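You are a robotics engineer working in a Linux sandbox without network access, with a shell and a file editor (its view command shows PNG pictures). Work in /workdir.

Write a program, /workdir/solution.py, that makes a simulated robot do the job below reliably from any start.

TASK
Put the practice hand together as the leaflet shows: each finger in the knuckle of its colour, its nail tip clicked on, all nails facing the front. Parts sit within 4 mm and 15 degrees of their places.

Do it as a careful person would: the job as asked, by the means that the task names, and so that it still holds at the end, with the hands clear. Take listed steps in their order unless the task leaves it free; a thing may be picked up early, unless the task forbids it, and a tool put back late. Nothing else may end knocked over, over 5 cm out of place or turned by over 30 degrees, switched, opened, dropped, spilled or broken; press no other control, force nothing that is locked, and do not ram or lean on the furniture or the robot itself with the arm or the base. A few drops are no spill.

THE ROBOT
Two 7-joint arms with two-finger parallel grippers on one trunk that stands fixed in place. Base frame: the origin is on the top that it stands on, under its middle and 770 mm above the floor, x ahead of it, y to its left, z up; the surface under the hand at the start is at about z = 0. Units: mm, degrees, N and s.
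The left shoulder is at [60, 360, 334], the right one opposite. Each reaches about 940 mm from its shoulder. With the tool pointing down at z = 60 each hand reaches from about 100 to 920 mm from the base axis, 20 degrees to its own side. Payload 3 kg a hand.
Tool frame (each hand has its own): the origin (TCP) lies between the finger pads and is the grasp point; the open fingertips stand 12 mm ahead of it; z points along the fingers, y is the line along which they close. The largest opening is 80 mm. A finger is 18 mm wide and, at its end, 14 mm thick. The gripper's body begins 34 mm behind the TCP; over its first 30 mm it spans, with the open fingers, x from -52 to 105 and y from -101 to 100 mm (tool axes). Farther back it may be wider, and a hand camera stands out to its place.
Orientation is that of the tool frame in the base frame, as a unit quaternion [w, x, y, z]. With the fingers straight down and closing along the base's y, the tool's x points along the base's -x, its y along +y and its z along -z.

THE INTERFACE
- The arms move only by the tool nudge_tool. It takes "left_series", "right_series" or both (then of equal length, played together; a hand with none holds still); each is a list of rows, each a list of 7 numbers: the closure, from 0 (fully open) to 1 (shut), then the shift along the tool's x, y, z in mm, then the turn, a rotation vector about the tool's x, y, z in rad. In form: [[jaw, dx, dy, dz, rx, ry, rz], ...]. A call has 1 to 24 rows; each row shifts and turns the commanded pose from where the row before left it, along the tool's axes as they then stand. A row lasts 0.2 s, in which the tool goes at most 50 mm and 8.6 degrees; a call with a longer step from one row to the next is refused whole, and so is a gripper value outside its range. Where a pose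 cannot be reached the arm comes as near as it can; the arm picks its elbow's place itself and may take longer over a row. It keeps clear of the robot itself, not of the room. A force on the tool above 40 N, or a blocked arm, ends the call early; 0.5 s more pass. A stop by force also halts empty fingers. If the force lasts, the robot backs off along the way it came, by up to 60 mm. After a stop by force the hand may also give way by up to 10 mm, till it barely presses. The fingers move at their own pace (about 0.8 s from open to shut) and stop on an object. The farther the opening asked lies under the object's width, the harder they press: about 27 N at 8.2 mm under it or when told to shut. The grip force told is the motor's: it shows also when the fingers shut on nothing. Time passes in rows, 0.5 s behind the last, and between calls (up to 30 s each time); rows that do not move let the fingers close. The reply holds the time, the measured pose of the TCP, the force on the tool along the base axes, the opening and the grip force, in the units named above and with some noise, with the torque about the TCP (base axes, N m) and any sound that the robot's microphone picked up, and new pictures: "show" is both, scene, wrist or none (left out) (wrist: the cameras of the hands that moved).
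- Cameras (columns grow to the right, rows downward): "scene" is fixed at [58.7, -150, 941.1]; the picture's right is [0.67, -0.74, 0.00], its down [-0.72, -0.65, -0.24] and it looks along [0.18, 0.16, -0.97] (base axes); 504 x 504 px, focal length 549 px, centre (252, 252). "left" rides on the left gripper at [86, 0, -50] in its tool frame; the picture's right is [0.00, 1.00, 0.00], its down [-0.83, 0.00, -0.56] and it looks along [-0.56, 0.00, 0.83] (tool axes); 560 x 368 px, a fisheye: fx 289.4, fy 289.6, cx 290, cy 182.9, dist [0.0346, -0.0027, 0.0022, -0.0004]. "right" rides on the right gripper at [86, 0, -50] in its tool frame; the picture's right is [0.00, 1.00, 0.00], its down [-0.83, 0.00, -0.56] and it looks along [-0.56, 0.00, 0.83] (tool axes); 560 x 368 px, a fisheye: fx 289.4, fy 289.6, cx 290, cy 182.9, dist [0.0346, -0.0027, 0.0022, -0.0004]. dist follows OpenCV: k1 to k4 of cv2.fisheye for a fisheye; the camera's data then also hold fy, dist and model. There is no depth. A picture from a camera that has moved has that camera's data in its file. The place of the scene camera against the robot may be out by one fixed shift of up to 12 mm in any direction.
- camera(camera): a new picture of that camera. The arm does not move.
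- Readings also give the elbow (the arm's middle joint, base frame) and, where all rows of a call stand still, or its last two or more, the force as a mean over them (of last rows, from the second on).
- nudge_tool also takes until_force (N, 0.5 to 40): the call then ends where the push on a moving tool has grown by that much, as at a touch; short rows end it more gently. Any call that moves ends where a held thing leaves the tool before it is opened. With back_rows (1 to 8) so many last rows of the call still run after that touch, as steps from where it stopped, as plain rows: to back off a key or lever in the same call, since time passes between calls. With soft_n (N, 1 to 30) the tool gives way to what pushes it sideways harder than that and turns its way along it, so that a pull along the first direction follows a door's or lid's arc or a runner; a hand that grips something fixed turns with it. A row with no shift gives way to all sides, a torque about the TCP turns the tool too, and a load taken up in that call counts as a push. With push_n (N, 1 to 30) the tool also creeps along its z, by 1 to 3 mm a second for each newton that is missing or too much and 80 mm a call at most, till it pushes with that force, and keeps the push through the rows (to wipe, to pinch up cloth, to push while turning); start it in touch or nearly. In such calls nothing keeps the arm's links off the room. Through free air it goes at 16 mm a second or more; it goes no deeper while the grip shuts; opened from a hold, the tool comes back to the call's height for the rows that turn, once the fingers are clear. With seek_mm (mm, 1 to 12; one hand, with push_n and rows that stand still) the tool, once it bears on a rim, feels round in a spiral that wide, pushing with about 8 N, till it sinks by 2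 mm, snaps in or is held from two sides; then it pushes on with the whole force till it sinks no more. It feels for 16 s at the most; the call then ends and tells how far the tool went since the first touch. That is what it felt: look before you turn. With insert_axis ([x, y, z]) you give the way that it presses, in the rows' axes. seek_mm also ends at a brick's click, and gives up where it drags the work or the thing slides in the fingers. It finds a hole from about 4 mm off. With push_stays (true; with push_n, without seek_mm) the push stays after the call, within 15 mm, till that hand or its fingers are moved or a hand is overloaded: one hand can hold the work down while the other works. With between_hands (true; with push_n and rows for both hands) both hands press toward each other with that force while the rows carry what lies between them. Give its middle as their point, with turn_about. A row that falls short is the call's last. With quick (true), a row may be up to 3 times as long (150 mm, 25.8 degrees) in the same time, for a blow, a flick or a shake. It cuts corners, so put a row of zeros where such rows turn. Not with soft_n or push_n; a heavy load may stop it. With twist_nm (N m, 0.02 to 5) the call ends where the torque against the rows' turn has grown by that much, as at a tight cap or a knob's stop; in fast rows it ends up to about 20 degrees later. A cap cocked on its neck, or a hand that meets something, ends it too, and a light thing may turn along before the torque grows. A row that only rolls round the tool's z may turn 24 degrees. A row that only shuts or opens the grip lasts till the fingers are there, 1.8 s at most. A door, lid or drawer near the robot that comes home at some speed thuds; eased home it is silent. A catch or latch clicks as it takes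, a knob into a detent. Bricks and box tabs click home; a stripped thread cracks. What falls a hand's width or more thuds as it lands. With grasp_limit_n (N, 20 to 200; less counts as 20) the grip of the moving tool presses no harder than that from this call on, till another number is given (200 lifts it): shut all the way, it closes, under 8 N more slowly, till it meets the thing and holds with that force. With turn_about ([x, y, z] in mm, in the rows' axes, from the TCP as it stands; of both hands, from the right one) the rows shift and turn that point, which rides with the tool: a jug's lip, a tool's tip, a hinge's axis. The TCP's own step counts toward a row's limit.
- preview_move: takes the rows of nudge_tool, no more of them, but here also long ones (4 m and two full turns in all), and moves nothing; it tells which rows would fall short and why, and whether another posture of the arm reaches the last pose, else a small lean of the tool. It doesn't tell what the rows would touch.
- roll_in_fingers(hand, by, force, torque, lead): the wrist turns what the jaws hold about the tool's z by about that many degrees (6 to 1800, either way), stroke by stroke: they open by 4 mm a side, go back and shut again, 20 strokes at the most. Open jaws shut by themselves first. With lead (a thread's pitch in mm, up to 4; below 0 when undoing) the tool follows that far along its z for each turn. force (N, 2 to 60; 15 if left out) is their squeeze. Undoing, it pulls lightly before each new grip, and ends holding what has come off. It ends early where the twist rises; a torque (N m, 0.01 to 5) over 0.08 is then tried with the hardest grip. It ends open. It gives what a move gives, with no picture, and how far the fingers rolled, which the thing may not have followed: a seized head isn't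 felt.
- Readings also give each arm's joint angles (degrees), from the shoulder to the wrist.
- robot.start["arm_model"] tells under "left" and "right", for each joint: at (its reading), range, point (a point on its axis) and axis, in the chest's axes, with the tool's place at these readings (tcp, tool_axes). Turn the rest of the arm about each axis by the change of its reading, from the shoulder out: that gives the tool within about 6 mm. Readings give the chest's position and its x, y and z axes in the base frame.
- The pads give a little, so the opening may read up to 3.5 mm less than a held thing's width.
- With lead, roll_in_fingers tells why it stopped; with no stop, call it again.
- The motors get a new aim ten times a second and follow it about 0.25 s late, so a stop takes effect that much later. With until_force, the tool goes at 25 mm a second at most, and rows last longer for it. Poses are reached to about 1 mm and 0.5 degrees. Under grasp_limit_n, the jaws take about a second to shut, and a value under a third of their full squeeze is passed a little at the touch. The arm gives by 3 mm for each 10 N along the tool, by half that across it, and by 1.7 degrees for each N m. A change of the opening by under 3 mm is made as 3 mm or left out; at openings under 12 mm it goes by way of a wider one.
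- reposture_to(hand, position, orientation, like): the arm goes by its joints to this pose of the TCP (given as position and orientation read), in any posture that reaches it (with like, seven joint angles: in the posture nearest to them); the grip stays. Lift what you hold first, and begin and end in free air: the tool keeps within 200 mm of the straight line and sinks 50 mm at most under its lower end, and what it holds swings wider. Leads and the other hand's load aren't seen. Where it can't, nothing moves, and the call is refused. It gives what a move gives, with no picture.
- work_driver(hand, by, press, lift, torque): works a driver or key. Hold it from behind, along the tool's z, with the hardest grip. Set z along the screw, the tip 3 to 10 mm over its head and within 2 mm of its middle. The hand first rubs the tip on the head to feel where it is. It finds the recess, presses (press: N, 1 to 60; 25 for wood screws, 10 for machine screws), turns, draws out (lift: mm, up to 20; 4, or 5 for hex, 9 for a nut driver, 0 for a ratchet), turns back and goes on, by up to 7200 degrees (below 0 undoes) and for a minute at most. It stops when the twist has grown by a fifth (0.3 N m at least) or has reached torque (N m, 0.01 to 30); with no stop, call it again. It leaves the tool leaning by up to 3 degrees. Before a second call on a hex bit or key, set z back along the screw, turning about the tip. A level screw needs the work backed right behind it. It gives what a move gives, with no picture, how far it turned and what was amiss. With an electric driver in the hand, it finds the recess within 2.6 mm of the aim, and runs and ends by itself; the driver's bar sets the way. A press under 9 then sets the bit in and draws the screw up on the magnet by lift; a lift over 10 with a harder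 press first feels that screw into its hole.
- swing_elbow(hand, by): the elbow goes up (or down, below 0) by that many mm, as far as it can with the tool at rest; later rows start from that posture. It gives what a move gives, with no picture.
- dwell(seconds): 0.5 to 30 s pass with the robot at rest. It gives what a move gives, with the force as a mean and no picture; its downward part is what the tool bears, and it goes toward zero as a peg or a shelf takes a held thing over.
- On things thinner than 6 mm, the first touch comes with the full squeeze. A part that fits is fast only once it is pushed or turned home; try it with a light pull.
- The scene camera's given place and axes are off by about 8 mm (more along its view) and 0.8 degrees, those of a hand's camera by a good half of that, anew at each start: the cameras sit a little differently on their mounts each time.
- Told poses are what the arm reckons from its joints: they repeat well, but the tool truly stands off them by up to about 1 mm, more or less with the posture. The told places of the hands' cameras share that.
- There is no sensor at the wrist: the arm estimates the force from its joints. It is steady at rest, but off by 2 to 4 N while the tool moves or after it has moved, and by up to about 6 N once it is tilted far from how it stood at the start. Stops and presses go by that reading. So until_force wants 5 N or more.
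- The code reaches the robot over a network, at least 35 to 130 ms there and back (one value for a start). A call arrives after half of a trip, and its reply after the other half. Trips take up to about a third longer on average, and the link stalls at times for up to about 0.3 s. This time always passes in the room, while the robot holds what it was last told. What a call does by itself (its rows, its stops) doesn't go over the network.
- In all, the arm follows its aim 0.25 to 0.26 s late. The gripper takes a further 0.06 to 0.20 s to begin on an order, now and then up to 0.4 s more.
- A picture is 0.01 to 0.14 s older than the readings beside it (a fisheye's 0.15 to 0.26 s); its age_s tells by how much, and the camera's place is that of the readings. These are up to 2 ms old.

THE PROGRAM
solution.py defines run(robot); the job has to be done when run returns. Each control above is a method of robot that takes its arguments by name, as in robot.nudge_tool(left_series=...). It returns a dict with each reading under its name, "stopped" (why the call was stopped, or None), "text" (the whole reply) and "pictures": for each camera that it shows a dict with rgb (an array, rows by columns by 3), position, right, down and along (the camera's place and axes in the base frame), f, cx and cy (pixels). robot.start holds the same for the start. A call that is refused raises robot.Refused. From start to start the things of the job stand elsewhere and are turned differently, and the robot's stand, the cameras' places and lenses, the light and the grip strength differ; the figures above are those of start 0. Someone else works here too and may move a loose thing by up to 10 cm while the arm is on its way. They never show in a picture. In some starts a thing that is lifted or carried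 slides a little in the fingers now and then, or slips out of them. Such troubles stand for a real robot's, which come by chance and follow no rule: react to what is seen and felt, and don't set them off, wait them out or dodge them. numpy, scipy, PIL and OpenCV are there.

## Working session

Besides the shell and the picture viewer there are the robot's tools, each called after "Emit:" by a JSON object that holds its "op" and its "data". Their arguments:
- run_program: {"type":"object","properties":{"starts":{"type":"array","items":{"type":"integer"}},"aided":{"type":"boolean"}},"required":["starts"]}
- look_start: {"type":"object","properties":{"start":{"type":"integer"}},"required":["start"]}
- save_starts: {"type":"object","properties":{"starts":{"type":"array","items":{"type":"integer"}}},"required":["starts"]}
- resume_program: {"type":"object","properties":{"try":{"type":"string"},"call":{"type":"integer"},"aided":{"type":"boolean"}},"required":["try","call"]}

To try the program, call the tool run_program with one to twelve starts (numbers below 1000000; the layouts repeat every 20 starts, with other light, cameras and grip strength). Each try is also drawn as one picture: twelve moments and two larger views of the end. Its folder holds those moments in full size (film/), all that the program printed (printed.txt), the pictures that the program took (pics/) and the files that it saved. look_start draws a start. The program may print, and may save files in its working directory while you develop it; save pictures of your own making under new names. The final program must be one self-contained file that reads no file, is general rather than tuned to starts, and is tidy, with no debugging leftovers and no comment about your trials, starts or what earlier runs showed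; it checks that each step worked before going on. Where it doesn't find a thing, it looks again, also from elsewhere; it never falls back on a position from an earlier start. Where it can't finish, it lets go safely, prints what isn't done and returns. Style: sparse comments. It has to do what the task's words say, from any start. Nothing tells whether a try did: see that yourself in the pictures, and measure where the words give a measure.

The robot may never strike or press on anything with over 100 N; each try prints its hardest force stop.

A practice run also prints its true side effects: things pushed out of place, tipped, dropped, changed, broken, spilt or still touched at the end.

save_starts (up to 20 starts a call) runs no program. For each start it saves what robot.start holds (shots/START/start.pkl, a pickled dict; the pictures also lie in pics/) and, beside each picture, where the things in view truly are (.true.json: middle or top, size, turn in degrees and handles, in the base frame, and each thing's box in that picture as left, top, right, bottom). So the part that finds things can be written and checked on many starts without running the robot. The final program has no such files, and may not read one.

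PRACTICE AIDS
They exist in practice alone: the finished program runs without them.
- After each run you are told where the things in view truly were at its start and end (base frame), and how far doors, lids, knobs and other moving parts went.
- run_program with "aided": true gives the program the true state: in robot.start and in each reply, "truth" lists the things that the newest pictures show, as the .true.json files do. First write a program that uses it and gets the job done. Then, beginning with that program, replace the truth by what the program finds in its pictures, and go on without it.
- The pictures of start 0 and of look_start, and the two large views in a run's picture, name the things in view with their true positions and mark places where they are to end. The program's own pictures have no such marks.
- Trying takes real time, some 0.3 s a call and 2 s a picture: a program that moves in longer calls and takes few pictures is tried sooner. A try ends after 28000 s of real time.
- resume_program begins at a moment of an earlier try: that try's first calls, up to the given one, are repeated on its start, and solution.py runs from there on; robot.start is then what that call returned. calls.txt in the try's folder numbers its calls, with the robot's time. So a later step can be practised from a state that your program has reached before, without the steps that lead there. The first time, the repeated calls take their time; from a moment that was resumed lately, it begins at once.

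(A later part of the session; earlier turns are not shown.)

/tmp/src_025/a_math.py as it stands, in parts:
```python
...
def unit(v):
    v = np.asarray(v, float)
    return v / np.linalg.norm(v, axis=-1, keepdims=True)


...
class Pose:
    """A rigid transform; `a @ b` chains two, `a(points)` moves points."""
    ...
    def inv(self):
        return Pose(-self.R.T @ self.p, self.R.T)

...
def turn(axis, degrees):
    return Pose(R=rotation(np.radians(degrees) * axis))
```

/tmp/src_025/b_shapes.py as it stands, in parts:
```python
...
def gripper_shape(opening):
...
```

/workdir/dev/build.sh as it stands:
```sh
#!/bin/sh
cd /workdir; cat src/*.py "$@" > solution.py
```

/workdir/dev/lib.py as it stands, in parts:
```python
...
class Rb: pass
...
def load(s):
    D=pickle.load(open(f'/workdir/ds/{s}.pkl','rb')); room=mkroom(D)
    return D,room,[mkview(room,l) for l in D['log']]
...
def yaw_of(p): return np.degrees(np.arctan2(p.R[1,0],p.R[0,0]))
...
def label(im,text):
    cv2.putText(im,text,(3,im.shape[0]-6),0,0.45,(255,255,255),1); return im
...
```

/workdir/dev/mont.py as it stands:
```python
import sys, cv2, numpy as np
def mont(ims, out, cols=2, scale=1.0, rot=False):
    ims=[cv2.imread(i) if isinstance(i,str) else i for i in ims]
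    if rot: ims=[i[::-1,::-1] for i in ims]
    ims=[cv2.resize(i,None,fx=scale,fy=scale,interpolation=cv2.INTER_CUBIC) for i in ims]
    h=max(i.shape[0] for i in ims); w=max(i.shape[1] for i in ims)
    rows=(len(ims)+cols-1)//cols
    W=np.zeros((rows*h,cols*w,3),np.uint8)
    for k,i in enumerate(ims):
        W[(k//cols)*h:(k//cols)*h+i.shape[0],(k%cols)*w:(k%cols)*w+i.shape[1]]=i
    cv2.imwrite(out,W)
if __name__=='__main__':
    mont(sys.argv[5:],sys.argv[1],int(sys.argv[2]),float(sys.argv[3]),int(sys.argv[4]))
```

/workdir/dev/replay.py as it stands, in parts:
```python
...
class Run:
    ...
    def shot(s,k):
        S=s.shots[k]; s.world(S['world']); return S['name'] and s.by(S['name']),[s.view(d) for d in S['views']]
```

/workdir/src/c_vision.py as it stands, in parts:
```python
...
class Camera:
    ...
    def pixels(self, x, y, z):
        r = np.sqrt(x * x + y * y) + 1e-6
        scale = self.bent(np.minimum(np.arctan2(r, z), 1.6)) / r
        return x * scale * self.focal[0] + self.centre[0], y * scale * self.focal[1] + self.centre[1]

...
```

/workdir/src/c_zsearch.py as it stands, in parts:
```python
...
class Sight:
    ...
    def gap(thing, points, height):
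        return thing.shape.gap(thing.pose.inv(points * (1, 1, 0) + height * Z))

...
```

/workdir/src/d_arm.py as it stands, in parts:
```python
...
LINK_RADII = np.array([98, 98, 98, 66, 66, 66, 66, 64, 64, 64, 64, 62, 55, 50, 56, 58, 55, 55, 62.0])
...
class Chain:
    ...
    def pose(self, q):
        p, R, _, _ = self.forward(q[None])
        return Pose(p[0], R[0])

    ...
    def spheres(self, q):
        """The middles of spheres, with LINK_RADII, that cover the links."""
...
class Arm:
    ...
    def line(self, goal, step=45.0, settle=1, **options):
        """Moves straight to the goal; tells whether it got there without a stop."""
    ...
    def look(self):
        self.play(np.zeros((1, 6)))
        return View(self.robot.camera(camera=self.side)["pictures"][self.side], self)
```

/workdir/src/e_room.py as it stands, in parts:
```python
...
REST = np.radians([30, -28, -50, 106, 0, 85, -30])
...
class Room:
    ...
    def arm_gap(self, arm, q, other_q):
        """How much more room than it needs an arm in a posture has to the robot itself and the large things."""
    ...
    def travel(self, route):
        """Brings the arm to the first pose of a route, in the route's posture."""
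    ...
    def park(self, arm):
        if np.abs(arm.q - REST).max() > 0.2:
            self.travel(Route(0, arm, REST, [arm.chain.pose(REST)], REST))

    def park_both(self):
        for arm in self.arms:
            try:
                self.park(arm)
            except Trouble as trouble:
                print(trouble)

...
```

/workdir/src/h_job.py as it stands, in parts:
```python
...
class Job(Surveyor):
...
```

View /workdir/runs/028_start25/film.png

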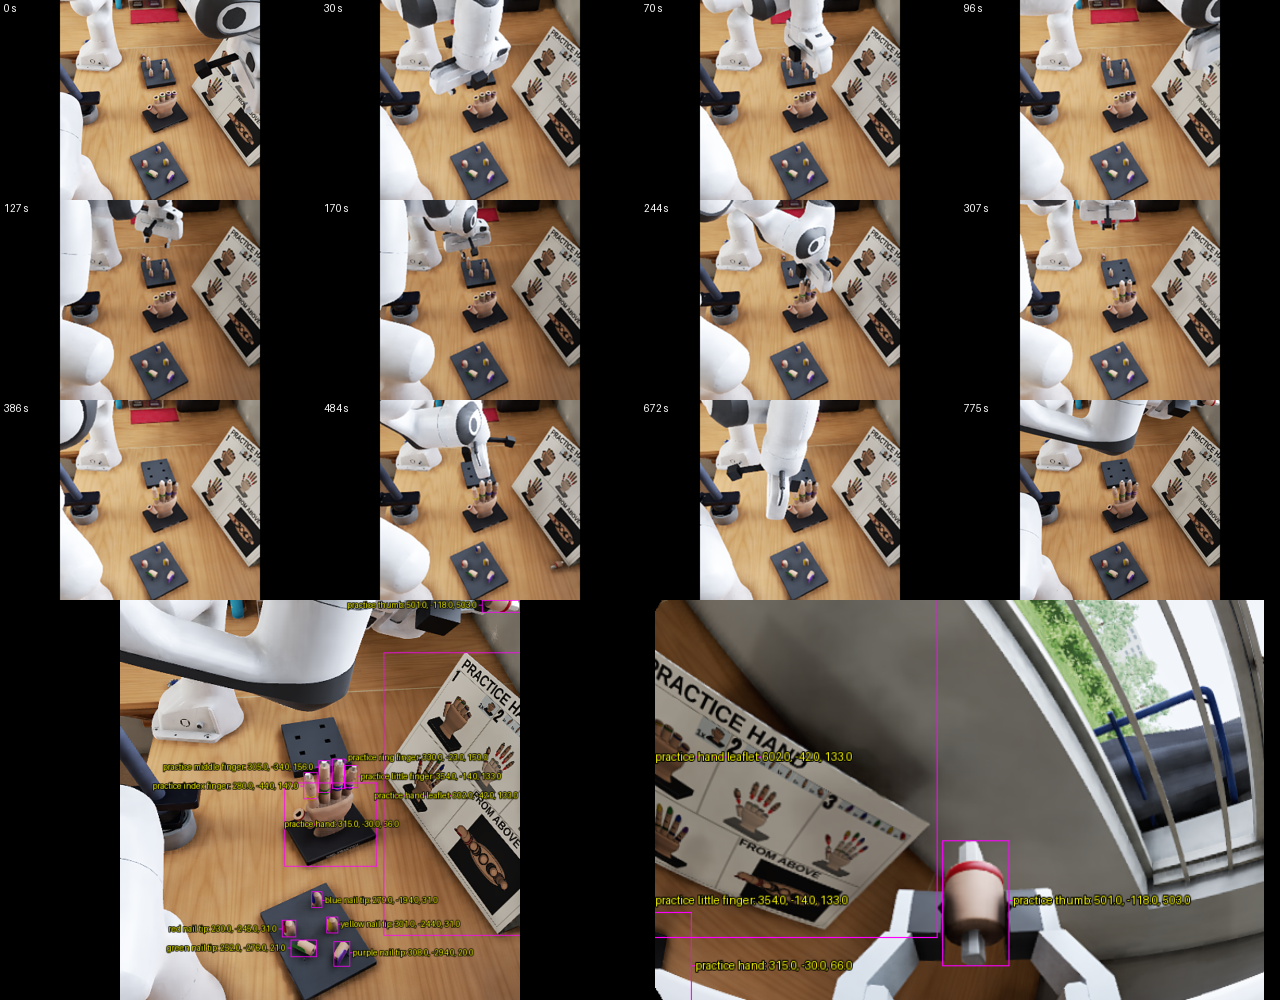

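```bash
cd /workdir/dev && cat > t71.py <<'E'
from replay import *
import json,collections
r=Run('028_start25'); j=r.job; arm=j.arms[1]
print(np.degrees(arm.chain.limits).round().tolist())
P=arm.chain.pose(REST); S=arm.chain.spheres(REST); G=P(gripper_shape(80).corners)
print('rest',P.p.round(),(S-LINK_RADII[:,None]).min(0).round(),(S+LINK_RADII[:,None]).max(0).round(),G.min(0).round(),G.max(0).round())
seen=collections.defaultdict(list)
for f in sorted(glob.glob('/workdir/shots/*/pics/*.true.json')):
    T=json.load(open(f)); T=T if isinstance(T,list) else T.get('things',T)
    for t in T:
        if not any(w in t['name'] for w in ('practice','nail tip','finger block')): seen[t['name']].append((f.split('/')[3],t.get('centre'),t.get('size')))
for k,v in seen.items(): print(k,v[:4])
E
python3 t71.py; cd ..; python3 dev/mont.py v/a.png 5 0.6 0 $(for s in 0 1 2 3 4 5 6 7 8 9 10 11 12 13 14 15 16 17 18 19; do echo shots/$s/pics/000_scene.png; done)
```

```text
[[-164.0, 164.0], [-99.0, 99.0], [-164.0, 164.0], [6.0, 174.0], [-164.0, 164.0], [-33.0, 179.0], [-209.0, 119.0]]
rest [ 488. -574.  553.] [-100. -702.  -58.] [ 517. -244.  829.] [ 361. -710.  526.] [ 532. -490.  691.]
hair roller [('16', [350.0, -754.0, 133.0], [40.0, 40.0, 60.0]), ('16', [300.0, -754.0, 133.0], [40.0, 40.0, 60.0]), ('16', [350.0, -754.0, 133.0], [40.0, 40.0, 60.0]), ('16', [300.0, -754.0, 133.0], [40.0, 40.0, 60.0])]
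```

View /workdir/v/a.png

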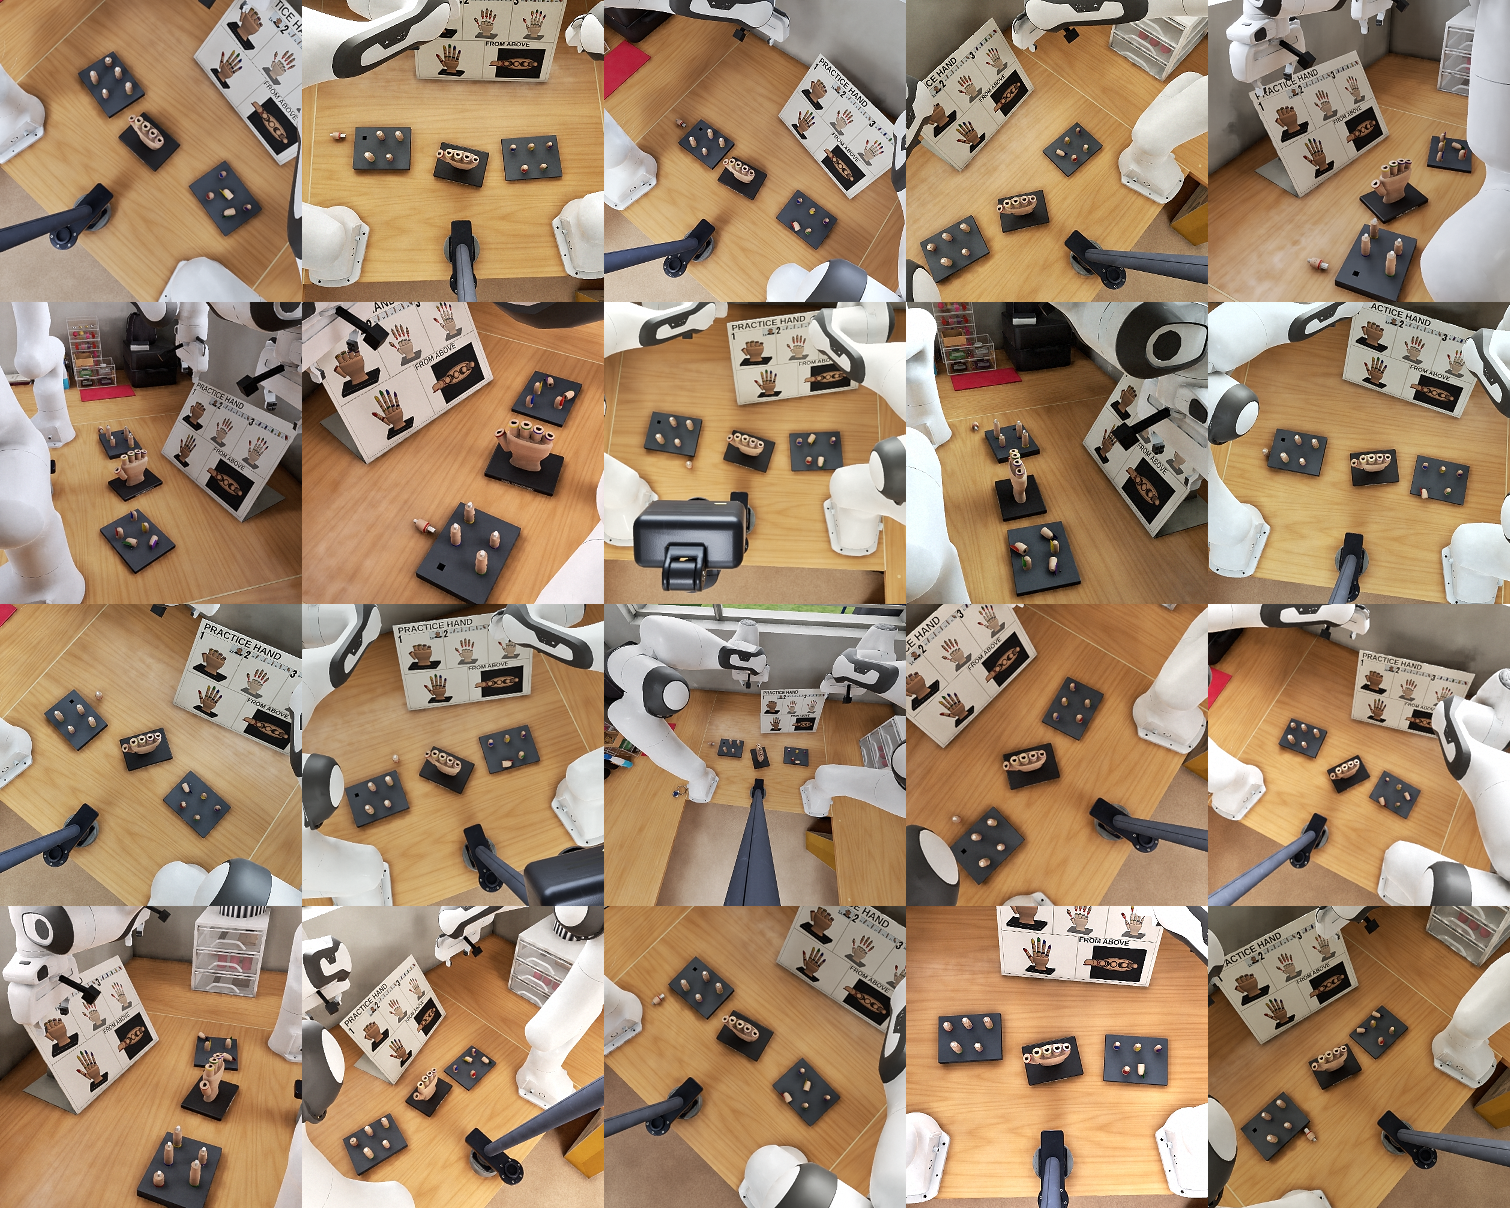

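```bash
cd /workdir && cat > dev/e23.py <<'E'


def run(robot):
    job = _STATE['job'] = Job(robot)
    for arm in job.arms:
        arm.line(Pose(arm.aim.p + (-40, 0, max(0, 380 - arm.aim.p[2])), arm.aim.R))
    job.park_both()
    res = []
    for arm, spots_ in ((job.arms[0], [((300, -150, 520), (350, -750, 400)), ((480, -200, 620), (350, -750, 400)), ((400, 50, 520), (800, -100, 300)), ((420, 250, 520), (800, 0, 300))]),
                        (job.arms[1], [((300, 150, 520), (350, 750, 400)), ((480, 200, 620), (350, 750, 400))])):
        for eye, target in spots_:
            z = unit(np.subtract(target, eye)); y = unit(Z - z * z[2]); cam = Pose(eye, np.c_[np.cross(y, z), y, z])
            for roll in (0, 180, 90, -90):
                route = job.route(arm, [cam @ turn(Z, roll) @ arm.camera.pose.inv])
                if route: break
            else: print('no route'); continue
            try: job.travel(route)
            except Trouble as t: print(t); continue
            v = arm.look(); res.append((arm.side, v.eye.p, v.eye.R, v.rgb, roll))
        job.park(arm)
    pickle.dump((res, robot.start), open('res.pkl', 'wb'))
E
sh dev/build.sh dev/dbg.py dev/e23.py
```

```text
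(no output)
```

Emit:
{"op": "run_program", "data": {"starts": [25], "aided": true}}

```text
start 25: the program ran to its end; ended at 50 s after 28 calls; force stops 0; side effects: none; picture: runs/029_start25/film.png
truly, at the start (base frame, mm): practice hand middle [315.0, -30.0, 66.0], turned 22.0 degrees; practice thumb middle [239.0, 356.0, 10.0], turned 6.0 degrees; practice index finger middle [340.0, 175.0, 40.0], turned -102.0 degrees; practice middle finger middle [263.0, 248.0, 45.0], turned -74.0 degrees; practice ring finger middle [332.0, 229.0, 42.0], turned -57.0 degrees; practice little finger middle [272.0, 192.0, 34.0], turned -92.0 degrees; red nail tip middle [230.0, -245.0, 31.0], turned -81.0 degrees; yellow nail tip middle [301.0, -244.0, 31.0], turned -56.0 degrees; green nail tip middle [252.0, -276.0, 21.0], turned -129.0 degrees; blue nail tip middle [279.0, -194.0, 31.0], turned -74.0 degrees; purple nail tip middle [308.0, -294.0, 20.0], turned 151.0 degrees; practice hand leaflet middle [602.0, -42.0, 133.0], turned -72.0 degrees; finger block middle [302.0, 225.0, 10.0], turned -81.0 degrees; nail tip board middle [274.0, -256.0, 9.0], turned -66.0 degrees
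truly, at the end (base frame, mm): practice hand middle [315.0, -30.0, 66.0], turned 22.0 degrees; practice thumb middle [239.0, 356.0, 10.0], turned 6.0 degrees; practice index finger middle [340.0, 175.0, 40.0], turned -102.0 degrees; practice middle finger middle [263.0, 248.0, 45.0], turned -74.0 degrees; practice ring finger middle [332.0, 229.0, 42.0], turned -57.0 degrees; practice little finger middle [272.0, 192.0, 34.0], turned -92.0 degrees; red nail tip middle [230.0, -245.0, 31.0], turned -81.0 degrees; yellow nail tip middle [301.0, -244.0, 31.0], turned -56.0 degrees; green nail tip middle [252.0, -276.0, 21.0], turned -129.0 degrees; blue nail tip middle [279.0, -194.0, 31.0], turned -74.0 degrees; purple nail tip middle [308.0, -294.0, 20.0], turned 151.0 degrees
```

```bash
cd /workdir/dev && cat > t72.py <<'E'
from replay import *
res,start=pickle.load(open('/workdir/runs/029_start25/res.pkl','rb'))
r=Rb(); r.start=start; j=Job(r); ims=[]
for side,p,R,rgb,roll in res:
    cam=j.arms[side=='right'].camera; eye=Pose(p,R); ax=R[:,2]
    # rectify onto a vertical plane with a mm grid
    if abs(ax[1])>.6: 
        y=-740 if ax[1]<0 else 800; xs,zs=np.meshgrid(np.arange(-100,900,2.),np.arange(900,-50,-2.)); P=np.stack([xs,np.full_like(xs,y),zs],-1); u0=-100
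    else:
        xs,zs=np.meshgrid(np.arange(-500,500,2.),np.arange(900,-50,-2.)); P=np.stack([np.full_like(xs,780),xs,zs],-1); u0=-500
    u,v=cam.pixels(*eye.inv(P.reshape(-1,3)).T); im=cv2.remap(np.ascontiguousarray(rgb[...,::-1]),u.reshape(xs.shape).astype('f'),v.reshape(xs.shape).astype('f'),cv2.INTER_LINEAR)
    for z in range(0,900,100): cv2.putText(im,'-%d'%z,(0,(900-z)//2+4),0,.4,(0,255,255),1)
    for x in range(u0,u0+1000,100): cv2.putText(im,'|%d'%x,((x-u0)//2,470),0,.35,(0,255,255),1)
    ims.append(label(im,'')); print(side,p.round(),ax)
while len(ims)%3: ims.append(ims[0]*0)
cv2.imwrite('/workdir/v/a.png',np.vstack([np.hstack(ims[i:i+3]) for i in range(0,len(ims),3)]))
E
python3 t72.py
```

```text
left [ 300. -149.  520.] [ 0.08 -0.98 -0.2 ]
left [ 481. -199.  620.] [-0.22 -0.91 -0.37]
left [401.  51. 521.] [ 0.83 -0.31 -0.46]
left [421. 251. 521.] [ 0.75 -0.5  -0.44]
right [300. 150. 520.] [ 0.09  0.98 -0.19]
right [481. 200. 620.] [-0.21  0.91 -0.36]
```

View /workdir/v/a.png

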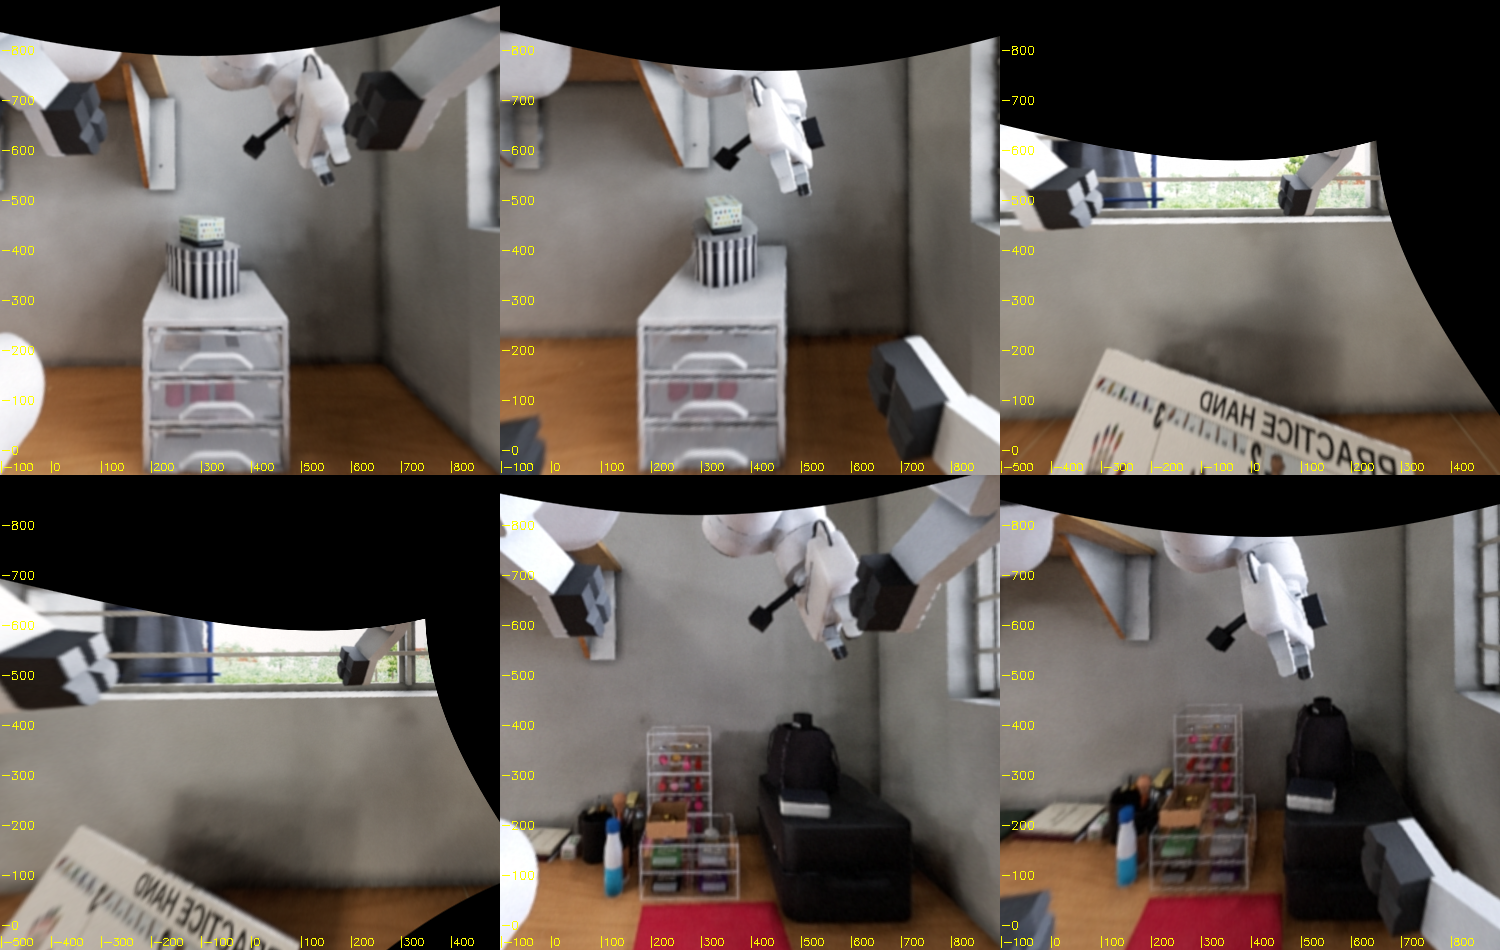

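```bash
cd /workdir/dev && sed -n '414,424p' ../runs/028_start25/calls.txt | tr '\n' ';'; grep -n "^c41[0-9]\|^c42[01]" ../runs/028_start25/log.txt | cut -c1-150; cat > t73.py <<'E'
from replay import *
r=Run('028_start25'); j=r.job
for k in (47,48):
    r.shot(k); arm=j.arms[1]; print(np.degrees(arm.q).round(),np.degrees(j.arms[0].q).round())
    S=arm.chain.spheres(arm.q); G=arm.pose(gripper_shape(20).corners)
    print(S[6:].round().astype(int).tolist(),G.min(0).round(),G.max(0).round())
r=Run('028_start36'); j=r.job; r.shot(121); arm=j.arms[1]; print(np.degrees(arm.q).round(),arm.pose.p,arm.pose.R[:,2],j.arm_gap(arm,arm.q,j.arms[0].q))
S=arm.chain.spheres(arm.q)
for t in (j.leaflet,j.hand,*[p for p in j.parts if p.seated]): 
    g=t.shape.gap(t.pose.inv(S))-LINK_RADII; print(t.name,g.argmin(),g.min().round(),S[g.argmin()].round())
print(j.leaflet.pose.p,yaw_of(j.leaflet.pose),j.leaflet.centre)
E
python3 t73.py
```

```text
414 692.8 s reposture_to;415 694.4 s reposture_to;416 705.3 s reposture_to;417 706.5 s reposture_to;418 707.6 s reposture_to;419 708.7 s reposture_to;420 710.3 s reposture_to;421 711.6 s reposture_to;422 713.3 s nudge_tool;423 714.7 s nudge_tool;424 717.9 s reposture_to;222:c413 t688 r558 shares practice hand 12339.46 15681.54 0.79
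223:c413 t688 r558 shares finger block 13010.36 13891.67 0.94
224:c413 t688 r558 shares nail tip board 10903.18 12153.00 0.90
225:c413 t688 r560 calibrated 0.76 [array([-0.73,  0.06,  7.83, -0.41,  0.11, -0.54]), array([-0.45,  1.38, -1.67, -0.12,  0.04,  0.45])]
226:c413 t688 r560 survey#47 
240:c421 t712 r587   !reposture_to stopped (right hand): the force on the tool passed its limit at 40 N (the readings are from after the stop); the co
241:c421 t712 r587 trouble#48 the right arm was stopped: stopped (right hand): the force on the tool passed its limit at 40 N (the readings are from a
[ 28. -27. -49. 106.   1.  85. -31.] [ 55.  -9.   5. 140. -18.  51. -78.]
[[10, -387, 447], [-34, -410, 546], [-9, -509, 622], [22, -410, 659], [8, -489, 719], [103, -521, 723], [201, -509, 742], [294, -511, 757], [380, -539, 760], [359, -606, 734], [433, -646, 775], [445, -631, 728], [456, -616, 682]] [ 361. -710.  533.] [ 532. -490.  691.]
[ 22. -38. -46. 103.  -5.  97. -32.] [ 32. -29. -51. 106.  -1.  85. -29.]
[[-12, -389, 434], [-75, -415, 521], [-70, -518, 594], [-41, -424, 643], [-74, -504, 693], [15, -543, 717], [108, -539, 754], [197, -547, 786], [277, -583, 807], [255, -649, 780], [328, -691, 822], [340, -676, 775], [352, -661, 729]] [ 259. -754.  580.] [ 430. -534.  738.]
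[ 53.  28.  -1. 130.   1.  20.  75.] [389.4  56.5  40.1] [ 0.01  0.02 -1.  ] 23.829696655273438
leaflet 18 46.0 [388.  54. 180.]
practice hand 18 34.0 [388.  54. 180.]
middle finger 15 -10.0 [331. -16. 245.]
ring finger 15 -4.0 [331. -16. 245.]
index finger 15 0.0 [331. -16. 245.]
little finger 15 23.0 [331. -16. 245.]
thumb finger 18 39.0 [388.  54. 180.]
middle nail tip 15 -19.0 [331. -16. 245.]
ring nail tip 15 -11.0 [331. -16. 245.]
little nail tip 15 -8.0 [331. -16. 245.]
thumb nail tip 15 11.0 [331. -16. 245.]
[ 487.29 -164.86    0.  ] -72.59095824782496 [ 579.37 -135.99  132.5 ]
```

```bash
cd /workdir && wc -l src/*.py && cat src/a_math.py src/d_arm.py src/e_room.py
```

```text
   71 src/a_math.py
  236 src/b_shapes.py
  265 src/c_vision.py
  169 src/c_zsearch.py
  201 src/d_arm.py
  158 src/e_room.py
  186 src/f_plan.py
  164 src/g_survey.py
  291 src/h_job.py
 1741 total
import copy
import functools
import itertools
from collections import namedtuple

import cv2
import numpy as np
from scipy.linalg import block_diag
from scipy.spatial import ConvexHull, cKDTree
from scipy.spatial.transform import Rotation

X, Y, Z = np.eye(3)


def unit(v):
    v = np.asarray(v, float)
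    return v / np.linalg.norm(v, axis=-1, keepdims=True)


def norm(v):
    return float(np.linalg.norm(v))


def rotation(vector):
    return cv2.Rodrigues(np.asarray(vector, float))[0]


def turns(axis, angles):
    k = np.cross(np.eye(3), axis)
    return np.eye(3) + np.sin(angles)[:, None, None] * k + (1 - np.cos(angles))[:, None, None] * (k @ k)


class Pose:
    """A rigid transform; `a @ b` chains two, `a(points)` moves points."""

    def __init__(self, p=(0, 0, 0), R=np.eye(3)):
        self.p, self.R = np.array(p, float), np.array(R, float)

    def __matmul__(self, other):
        return Pose(self.R @ other.p + self.p, self.R @ other.R)

    def __call__(self, points):
        return np.asarray(points, float) @ self.R.T + self.p

    @property
    def inv(self):
        return Pose(-self.R.T @ self.p, self.R.T)

    @property
    def rotvec(self):
        return Rotation.from_matrix(self.R).as_rotvec()

    @property
    def angle(self):
        return np.degrees(np.arccos(np.clip((np.trace(self.R) - 1) / 2, -1, 1)))

    def nudged(self, step):
        return self @ Pose(step[:3], rotation(step[3:]))

    def step_to(self, other):
        d = self.inv @ other
        return np.r_[d.p, d.rotvec]


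def shift(x=0, y=0, z=0):
    return Pose((x, y, z))


def turn(axis, degrees):
    return Pose(R=rotation(np.radians(degrees) * axis))


# Arms: kinematics and moves.

DOWN = turn(Y, 180)
JOINT_MARGIN = np.radians([8, 6, 8, 5, 10, 8, 10])
LINK_RADII = np.array([98, 98, 98, 66, 66, 66, 66, 64, 64, 64, 64, 62, 55, 50, 56, 58, 55, 55, 62.0])
TRUNK_LINKS = 6


class Trouble(Exception):
    """A step did not go as planned."""


class Chain:
    """The joints of one arm. Postures come in rows, many at a time."""

    def __init__(self, start, side):
        model = start["arm_model"][side]
        chest = Pose(start["chest position"], np.array(start["chest axes"]).T)
        self.zero, self.limits = np.radians(model["at"]), np.radians(model["range"])
        self.points, self.axes = chest(model["point"]), unit(model["axis"]) @ chest.R.T
        self.tool = chest @ Pose(model["tcp"], Rotation.from_matrix(np.array(model["tool_axes"]).T).as_matrix())
        self.shoulder = self.points[1]

    def forward(self, q):
        R, t = np.tile(np.eye(3), (len(q), 1, 1)), np.zeros((len(q), 3))
        points, axes = [], []
        for i in range(7):
            points.append(R @ self.points[i] + t)
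            axes.append(R @ self.axes[i])
            R = R @ turns(self.axes[i], q[:, i] - self.zero[i])
            t = points[-1] - R @ self.points[i]
        return R @ self.tool.p + t, R @ self.tool.R, np.stack(points, 1), np.stack(axes, 1)

    def pose(self, q):
        p, R, _, _ = self.forward(q[None])
        return Pose(p[0], R[0])

    def converge(self, pose, q, rounds, elbow=None):
        """Damped least squares from the postures q; tells which of them arrive."""
        q = q.copy()
        for _ in range(rounds):
            p, R, points, axes = self.forward(q)
            error = np.c_[(pose.p - p) / 300, Rotation.from_matrix(pose.R @ R.transpose(0, 2, 1)).as_rotvec()]
            J = np.concatenate([np.cross(axes, p[:, None] - points) / 300, axes], axis=2)
            arrived = np.linalg.norm(error, axis=1) < 2e-3
            if elbow is not None:
                pull = np.cross(axes, points[:, 3:4] - points) * (np.arange(7) < 3)[:, None]
                J, error = np.concatenate([J, pull / 2000], axis=2), np.c_[error, (elbow - points[:, 3]) / 2000]
            elif arrived.all():
                break
            step = np.linalg.solve(J @ J.transpose(0, 2, 1) + 2e-4 * np.eye(7), J @ error[..., None])[..., 0]
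            q += step / np.maximum(1, np.abs(step).max(1, keepdims=True) / 0.4)
            q[:, :6] = np.clip(q[:, :6], self.limits[:6, 0], self.limits[:6, 1])
        return q, arrived

    def slack(self, q):
        return (np.minimum(q - self.limits[:, 0], self.limits[:, 1] - q) - JOINT_MARGIN).min(-1)

    def postures(self, pose):
        """Postures that reach the pose, each with a measure of its awkwardness, best first."""
        reach = pose((0, 0, -207)) - self.shoulder
        side = unit(np.cross(Z, reach))
        up = unit(np.cross(reach, side))
        swing, twist = np.radians(list(itertools.product((0, -20, 20, -40, 40, -60, 60), (0, -100, 100)))).T
        elbow = self.shoulder + 0.4 * reach + 300 * (np.outer(np.cos(swing), up) + np.outer(np.sin(swing), side))
        q = np.tile([np.arctan2(reach[1], reach[0]) * self.axes[0, 2], -0.3, 0, 2.1, 0, 1.1, 0], (len(swing), 1))
        q[:, 4] = twist
        q, arrived = self.converge(pose, self.converge(pose, q, 22, elbow)[0], 8)
        middle = self.limits[6].mean()
        q[:, 6] = (q[:, 6] - middle + np.pi) % (2 * np.pi) - np.pi + middle
        cost = np.abs(swing) + 0.3 * np.abs(q[:, 2]) + 0.3 * np.abs(q[:, 4]) + 4 * np.maximum(0, 0.2 - self.slack(q))
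        found = []
        for i in np.argsort(cost):
            if arrived[i] and self.slack(q[i]) > 0 and all(np.abs(q[i] - other).max() > 0.1 for _, other in found):
                found.append((cost[i], q[i]))
        return found

    def follow(self, q, poses):
        """The postures that straight moves through the poses lead to, or None."""
        path, least = [], min(0, self.slack(q)) - 0.02
        for pose in poses:
            q, arrived = self.converge(pose, q.reshape(1, 7), 8)
            if not arrived[0] or self.slack(q[0]) < least:
                return None
            path.append(q[0])
        return path

    def spheres(self, q):
        """The middles of spheres, with LINK_RADII, that cover the links."""
        p, R, points, axes = (a[0] for a in self.forward(q[None]))
        shoulder, upper, elbow, wrist = points[1:5]
        along = axes[4] * np.sign(axes[4] @ (wrist - elbow))
        inward = axes[5] * -np.sign(shoulder[1])
        return np.array(
            [shoulder - h * Z for h in (294, 244, 199, 110)]
            + [shoulder + s * axes[1] for s in (-58, 58)]
            + [shoulder + f * (upper - shoulder) for f in (0.4, 0.75)]
            + [elbow + s * axes[3] for s in (-55, 55)]
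            + [wrist - d * along + s * inward for d, s in ((370, 0), (270, 0), (180, 45), (90, 75), (0, 75), (0, 0))]
            + [p - d * R[:, 2] for d in (240, 190, 140)])


def backed(pose, distance):
    return pose @ shift(z=-distance)


def between(a, b, step=25.0, degrees=8.0):
    """Poses along the straight move from a to b, ending with b."""
    d = a.step_to(b)
    n = int(np.ceil(max(1e-6, norm(d[:3]) / step, np.degrees(norm(d[3:])) / degrees)))
    return [a.nudged(d * k / n) for k in range(1, n + 1)]


class Arm:
    def __init__(self, robot, side):
        self.robot, self.side = robot, side
        self.chain = Chain(robot.start, side)
        self.load = self.hold = self.first_hold = None
        self.read(robot.start)
        self.aim, self.jaw = self.pose, 1 - self.opening / 80
        self.camera = Camera(robot.start["pictures"][side], self.pose)

    def read(self, reply):
        w, x, y, z = reply[self.side + "_orientation"]
        self.pose = Pose(reply[self.side + "_position"], Rotation.from_quat([x, y, z, w]).as_matrix())
        self.q = np.radians(reply[self.side + "_joint angles"])
        self.opening = reply[self.side + "_opening"]
        self.force = np.array(reply[self.side + "_force"])
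        self.stopped, self.text = reply["stopped"], reply["text"]
        if self.load and (self.opening < self.load.radius or "left the tool" in str(self.stopped)):
            lost, self.load, self.aim = self.load, None, self.pose
            lost.pose = None
            raise Trouble(f"the {lost.name} slipped out")

    @property
    def overhang(self):
        return self.hold(self.load.shape.corners)[:, 2].max() if self.load else 0

    def gripper(self, pose=None, opening=None):
        return Thing("gripper", gripper_shape(round(self.opening if opening is None else opening)), pose or self.pose)

    def tools(self, pose):
        """The gripper and its load, at a pose."""
        return [self.gripper(pose)] + ([self.load.at(pose @ self.hold)] if self.load else [])

    def call(self, control, **arguments):
        try:
            self.read(control(**arguments))
        except self.robot.Refused as refusal:
            raise Trouble(f"the {self.side} arm cannot move so: {refusal}")

    def play(self, rows, **options):
        rows = [[float(np.clip(self.jaw, 0, 1)), *map(float, row)] for row in rows]
        self.call(self.robot.nudge_tool, **{self.side + "_series": rows}, **options)

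    def line(self, goal, step=45.0, settle=1, **options):
        """Moves straight to the goal; tells whether it got there without a stop."""
        poses = [self.aim] + between(self.aim, goal, step) + [goal] * settle
        for i in range(0, len(poses) - 1, 24):
            leg = poses[i:i + 25]
            self.play([a.step_to(b) for a, b in zip(leg, leg[1:])], **options)
            if "lies on the row's line" in self.text:
                way = unit(goal.p - leg[0].p)
                self.aim = Pose(leg[0].p + way * (way @ (self.pose.p - leg[0].p)), goal.R)
                return False
            if self.stopped or "out of reach" in self.text:
                self.aim = self.pose
                return False
            self.aim = leg[-1]
        return True

    def go(self, goal, step=45.0, **options):
        if not self.line(goal, step, **options):
            raise Trouble(f"the {self.side} arm was stopped: {self.stopped or 'out of reach'}")

    def line_up(self, goal, distances, point):
        """Nears the goal along its z, taking out the sideways miss of a point of the tool. Returns the aim."""
        aim = goal
        for distance in distances:
            self.go(backed(aim, distance), 5, settle=0, until_force=15)
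            aim = aim @ Pose(0.5 * (point - (goal.inv @ self.pose)(point)) * (1, 1, 0))
            dbg('  step', self.pose.step_to(goal) * (1, 1, 1, 57, 57, 57), (point - (goal.inv @ self.pose)(point))[:2])
        return aim

    def swing(self, q, goal):
        x, y, z, w = Rotation.from_matrix(goal.R).as_quat().tolist()
        self.call(self.robot.reposture_to, hand=self.side, position=goal.p.tolist(), orientation=[w, x, y, z],
                  like=np.degrees(q).tolist())
        self.aim = self.pose if self.stopped else goal
        if self.stopped:
            raise Trouble(f"the {self.side} arm was stopped: {self.stopped}")

    def jaws(self, opening):
        self.jaw = 1 - opening / 80
        self.play(np.zeros((2, 6)))

    def look(self):
        self.play(np.zeros((1, 6)))
        return View(self.robot.camera(camera=self.side)["pictures"][self.side], self)



# The room: what stands where, and safe ways through it.

Route = namedtuple("Route", "cost arm q poses last_q")
REST = np.radians([30, -28, -50, 106, 0, 85, -30])
LINK_ROOM, TOOL_ROOM = 25, 10


def joint_steps(a, b, size):
    return np.linspace(a, b, 2 + int(np.abs((b - a) * (1, 1, 1, 1, 0.6, 0.6, 0.4)).max() / size))[1:]


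class Room:
    def __init__(self, robot):
        self.arms = [Arm(robot, "left"), Arm(robot, "right")]
        self.hand = Thing("practice hand", hand_shape())
        self.block = Thing("finger block", plate_shape(20))
        self.board = Thing("nail tip board", plate_shape(12))
        self.leaflet = Thing("leaflet", leaflet_shape())
        self.bases = [self.hand, self.block, self.board]
        self.fingers = [Part(digit, False) for digit in DIGITS]
        self.tips = [Part(digit, True) for digit in DIGITS]
        self.parts = self.fingers + self.tips
        self.unseen = {thing: Thing(thing.name, Shape([Piece(OTHER, box(x, y, (0, 265)))], 40), Pose())
                       for thing, x, y in ((self.hand, (190, 420), (-170, 170)),
                                           (self.leaflet, (420, 800), (-420, 420)))}
        self.columns = [Thing("arm", Shape([Piece(OTHER, lathe([(0, 85), (40, 75), (330, 68)]))], 40),
                              shift(*arm.chain.shoulder[:2])) for arm in self.arms]
        self.random = np.random.default_rng(0)
        self.posts = np.array([(5, 0, 50, 70), (40, 0, 120, 35)] + [(12 - 0.18 * z, 0, z, 25) for z in range(130, 900, 30)])

    def other(self, arm):
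        return self.arms[arm is self.arms[0]]

    def things(self, *but):
        """All that is known to stand in the room."""
        but += tuple(arm.load for arm in self.arms)
        return [t for t in (*self.bases, self.leaflet, *self.parts) if t.pose is not None and t not in but]

    def obstacles(self, *but):
        """The known things, and the spaces where tall things that are not found yet may stand."""
        return self.things(*but) + [space for t, space in self.unseen.items() if t.pose is None and t not in but]

    def room_gap(self, tools, things, limit=40.0):
        """The free distance from grippers and parts to the table and the things."""
        for tool in tools:
            limit = min(limit, tool.pose(tool.shape.corners)[:, 2].min())
            for thing in things:
                limit = thing.gap(tool, limit) if limit > 0 else limit
        return limit

    def arm_gap(self, arm, q, other_q):
        """How much more room than it needs an arm in a posture has to the robot itself and the large things."""
        other = self.other(arm)
        mine, theirs = arm.chain.spheres(q), other.chain.spheres(other_q)
        moving, radii = mine[TRUNK_LINKS:], LINK_RADII[TRUNK_LINKS:]
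        balls = np.vstack([np.c_[theirs, LINK_RADII], self.posts])
        gaps = [(np.linalg.norm(moving[:, None] - balls[:, :3], axis=2) - radii[:, None] - balls[:, 3]).min()
                - LINK_ROOM + TOOL_ROOM, (moving[:, 2] - radii).min()]
        balls = np.vstack([balls, np.c_[mine, LINK_RADII][:TRUNK_LINKS + 2]])
        gripper = arm.gripper(arm.chain.pose(q), 40)
        local = gripper.pose.inv(balls[:, :3])
        gaps.append((gripper.shape.tree.query(local)[0] - balls[:, 3]).min())
        for thing in [other.gripper(other.chain.pose(other_q), 40)] + self.obstacles(self.block, self.board, *self.parts):
            gaps.append((thing.shape.gap(thing.pose.inv(moving)) - radii).min())
        return min(gaps) - TOOL_ROOM

    def route(self, arm, poses, other_q=REST):
        """The best posture from which the arm can pass through the poses, given the other arm's posture."""
        way = [p for a, b in zip(poses[::-1], poses[-2::-1]) for p in between(a, b, 50, 15)]
        best = None
        for cost, q in arm.chain.postures(poses[-1])[:8]:
            if best and best.cost < cost:
                break
            gap = self.arm_gap(arm, q, other_q)
            path = arm.chain.follow(q, way) if gap > 0 else None
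            if path is not None:
                gap = min([gap] + [self.arm_gap(arm, step, other_q) for step in path[::-2]])
                cost += max(0, 1 - gap / 25)
                if gap > 0 and (not best or cost < best.cost):
                    best = Route(cost, arm, ([q] + path)[-1], poses, q)
        return best

    def raised(self, pose, below, way=Z):
        """The pose moved one way till the gripper, and what hangs below it, clear all that stands on the table."""
        tops = [t.pose(t.shape.corners)[:, 2].max() for t in self.obstacles(self.leaflet)]
        lowest = min(pose(gripper_shape(40).corners)[:, 2].min(), pose((0, 0, below))[2])
        return Pose(pose.p + way / way[2] * max(0, max(tops) + 30 - lowest), pose.R)

    def checker(self, arm, margin, *ends):
        """A test whether postures keep the margin, or as much of it as the arm has now and at the ends."""
        def gaps(q):
            tools = arm.tools(arm.chain.pose(q))
            return np.array([self.arm_gap(arm, q, other.q), self.room_gap(tools, things, margin) - margin])

        other = self.other(arm)
        things = self.obstacles() + other.tools(other.pose)
        least = np.min([(0, 0), *map(gaps, (arm.q, *ends))], axis=0) - 1
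        return lambda postures: all((gaps(q) >= least).all() for q in postures)

    def travel(self, route):
        """Brings the arm to the first pose of a route, in the route's posture."""
        arm, goal = route.arm, route.poses[0]
        path = arm.chain.follow(arm.q, between(arm.aim, goal, 20, 5))
        if path and np.abs(path[-1] - route.q).max() < 0.15 and self.checker(arm, 28, path[-1])(path):
            return arm.go(goal)
        self.rise(arm)
        way = self.joint_path(arm, route.q)
        for q in [q for a, b in zip(way, way[1:]) for q in joint_steps(a, b, 0.7)][:-1]:
            arm.swing(q, arm.chain.pose(q))
        arm.swing(route.q, goal)

    def rise(self, arm):
        """Lifts the tool over all that stands on the table, as far as the arm has room."""
        is_clear = self.checker(arm, 10)
        for pose in between(arm.aim, self.raised(arm.aim, arm.overhang), 30)[::-1]:
            path = arm.chain.follow(arm.q, between(arm.aim, pose))
            if norm(pose.p - arm.aim.p) > 5 and path and is_clear(path):
                return arm.go(pose, settle=0)

    def joint_path(self, arm, goal):
        """Postures from the present one to the goal. Ways grow from both ends till two of them can be joined."""
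        def moved(q, offset):
            pose = arm.chain.pose(q)
            return arm.chain.converge(Pose(pose.p + offset, pose.R), q[None], 12)[0][0]

        is_clear = self.checker(arm, 20, goal)
        if is_clear(joint_steps(arm.q, goal, 0.05)):
            return [arm.q, goal]
        trees = [[arm.q]], [[goal]]
        for attempt in range(400):
            mine, theirs = trees[attempt % 2], trees[1 - attempt % 2]
            way = mine[self.random.integers(len(mine))]
            offset = 70 * Z + min(5 * attempt, 80) * self.random.normal(size=3)
            q = REST if attempt % 12 > 9 else moved(way[-1], offset)
            if arm.chain.slack(q) > 0 and is_clear(joint_steps(way[-1], q, 0.05)):
                mine.append(way + [q])
                for rest in [theirs[0], theirs[-1]][:len(theirs)]:
                    if is_clear(joint_steps(q, rest[-1], 0.05)):
                        return (way + [q] + rest[::-1])[::-1 if attempt % 2 else 1]
        raise Trouble(f"the {arm.side} arm finds no clear way")

    def park(self, arm):
        if np.abs(arm.q - REST).max() > 0.2:
            self.travel(Route(0, arm, REST, [arm.chain.pose(REST)], REST))

    def park_both(self):
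        for arm in self.arms:
            try:
                self.park(arm)
            except Trouble as trouble:
                print(trouble)

    def take_over(self, route):
        """Parks the other arm and travels."""
        self.park(self.other(route.arm))
        self.travel(route)
```

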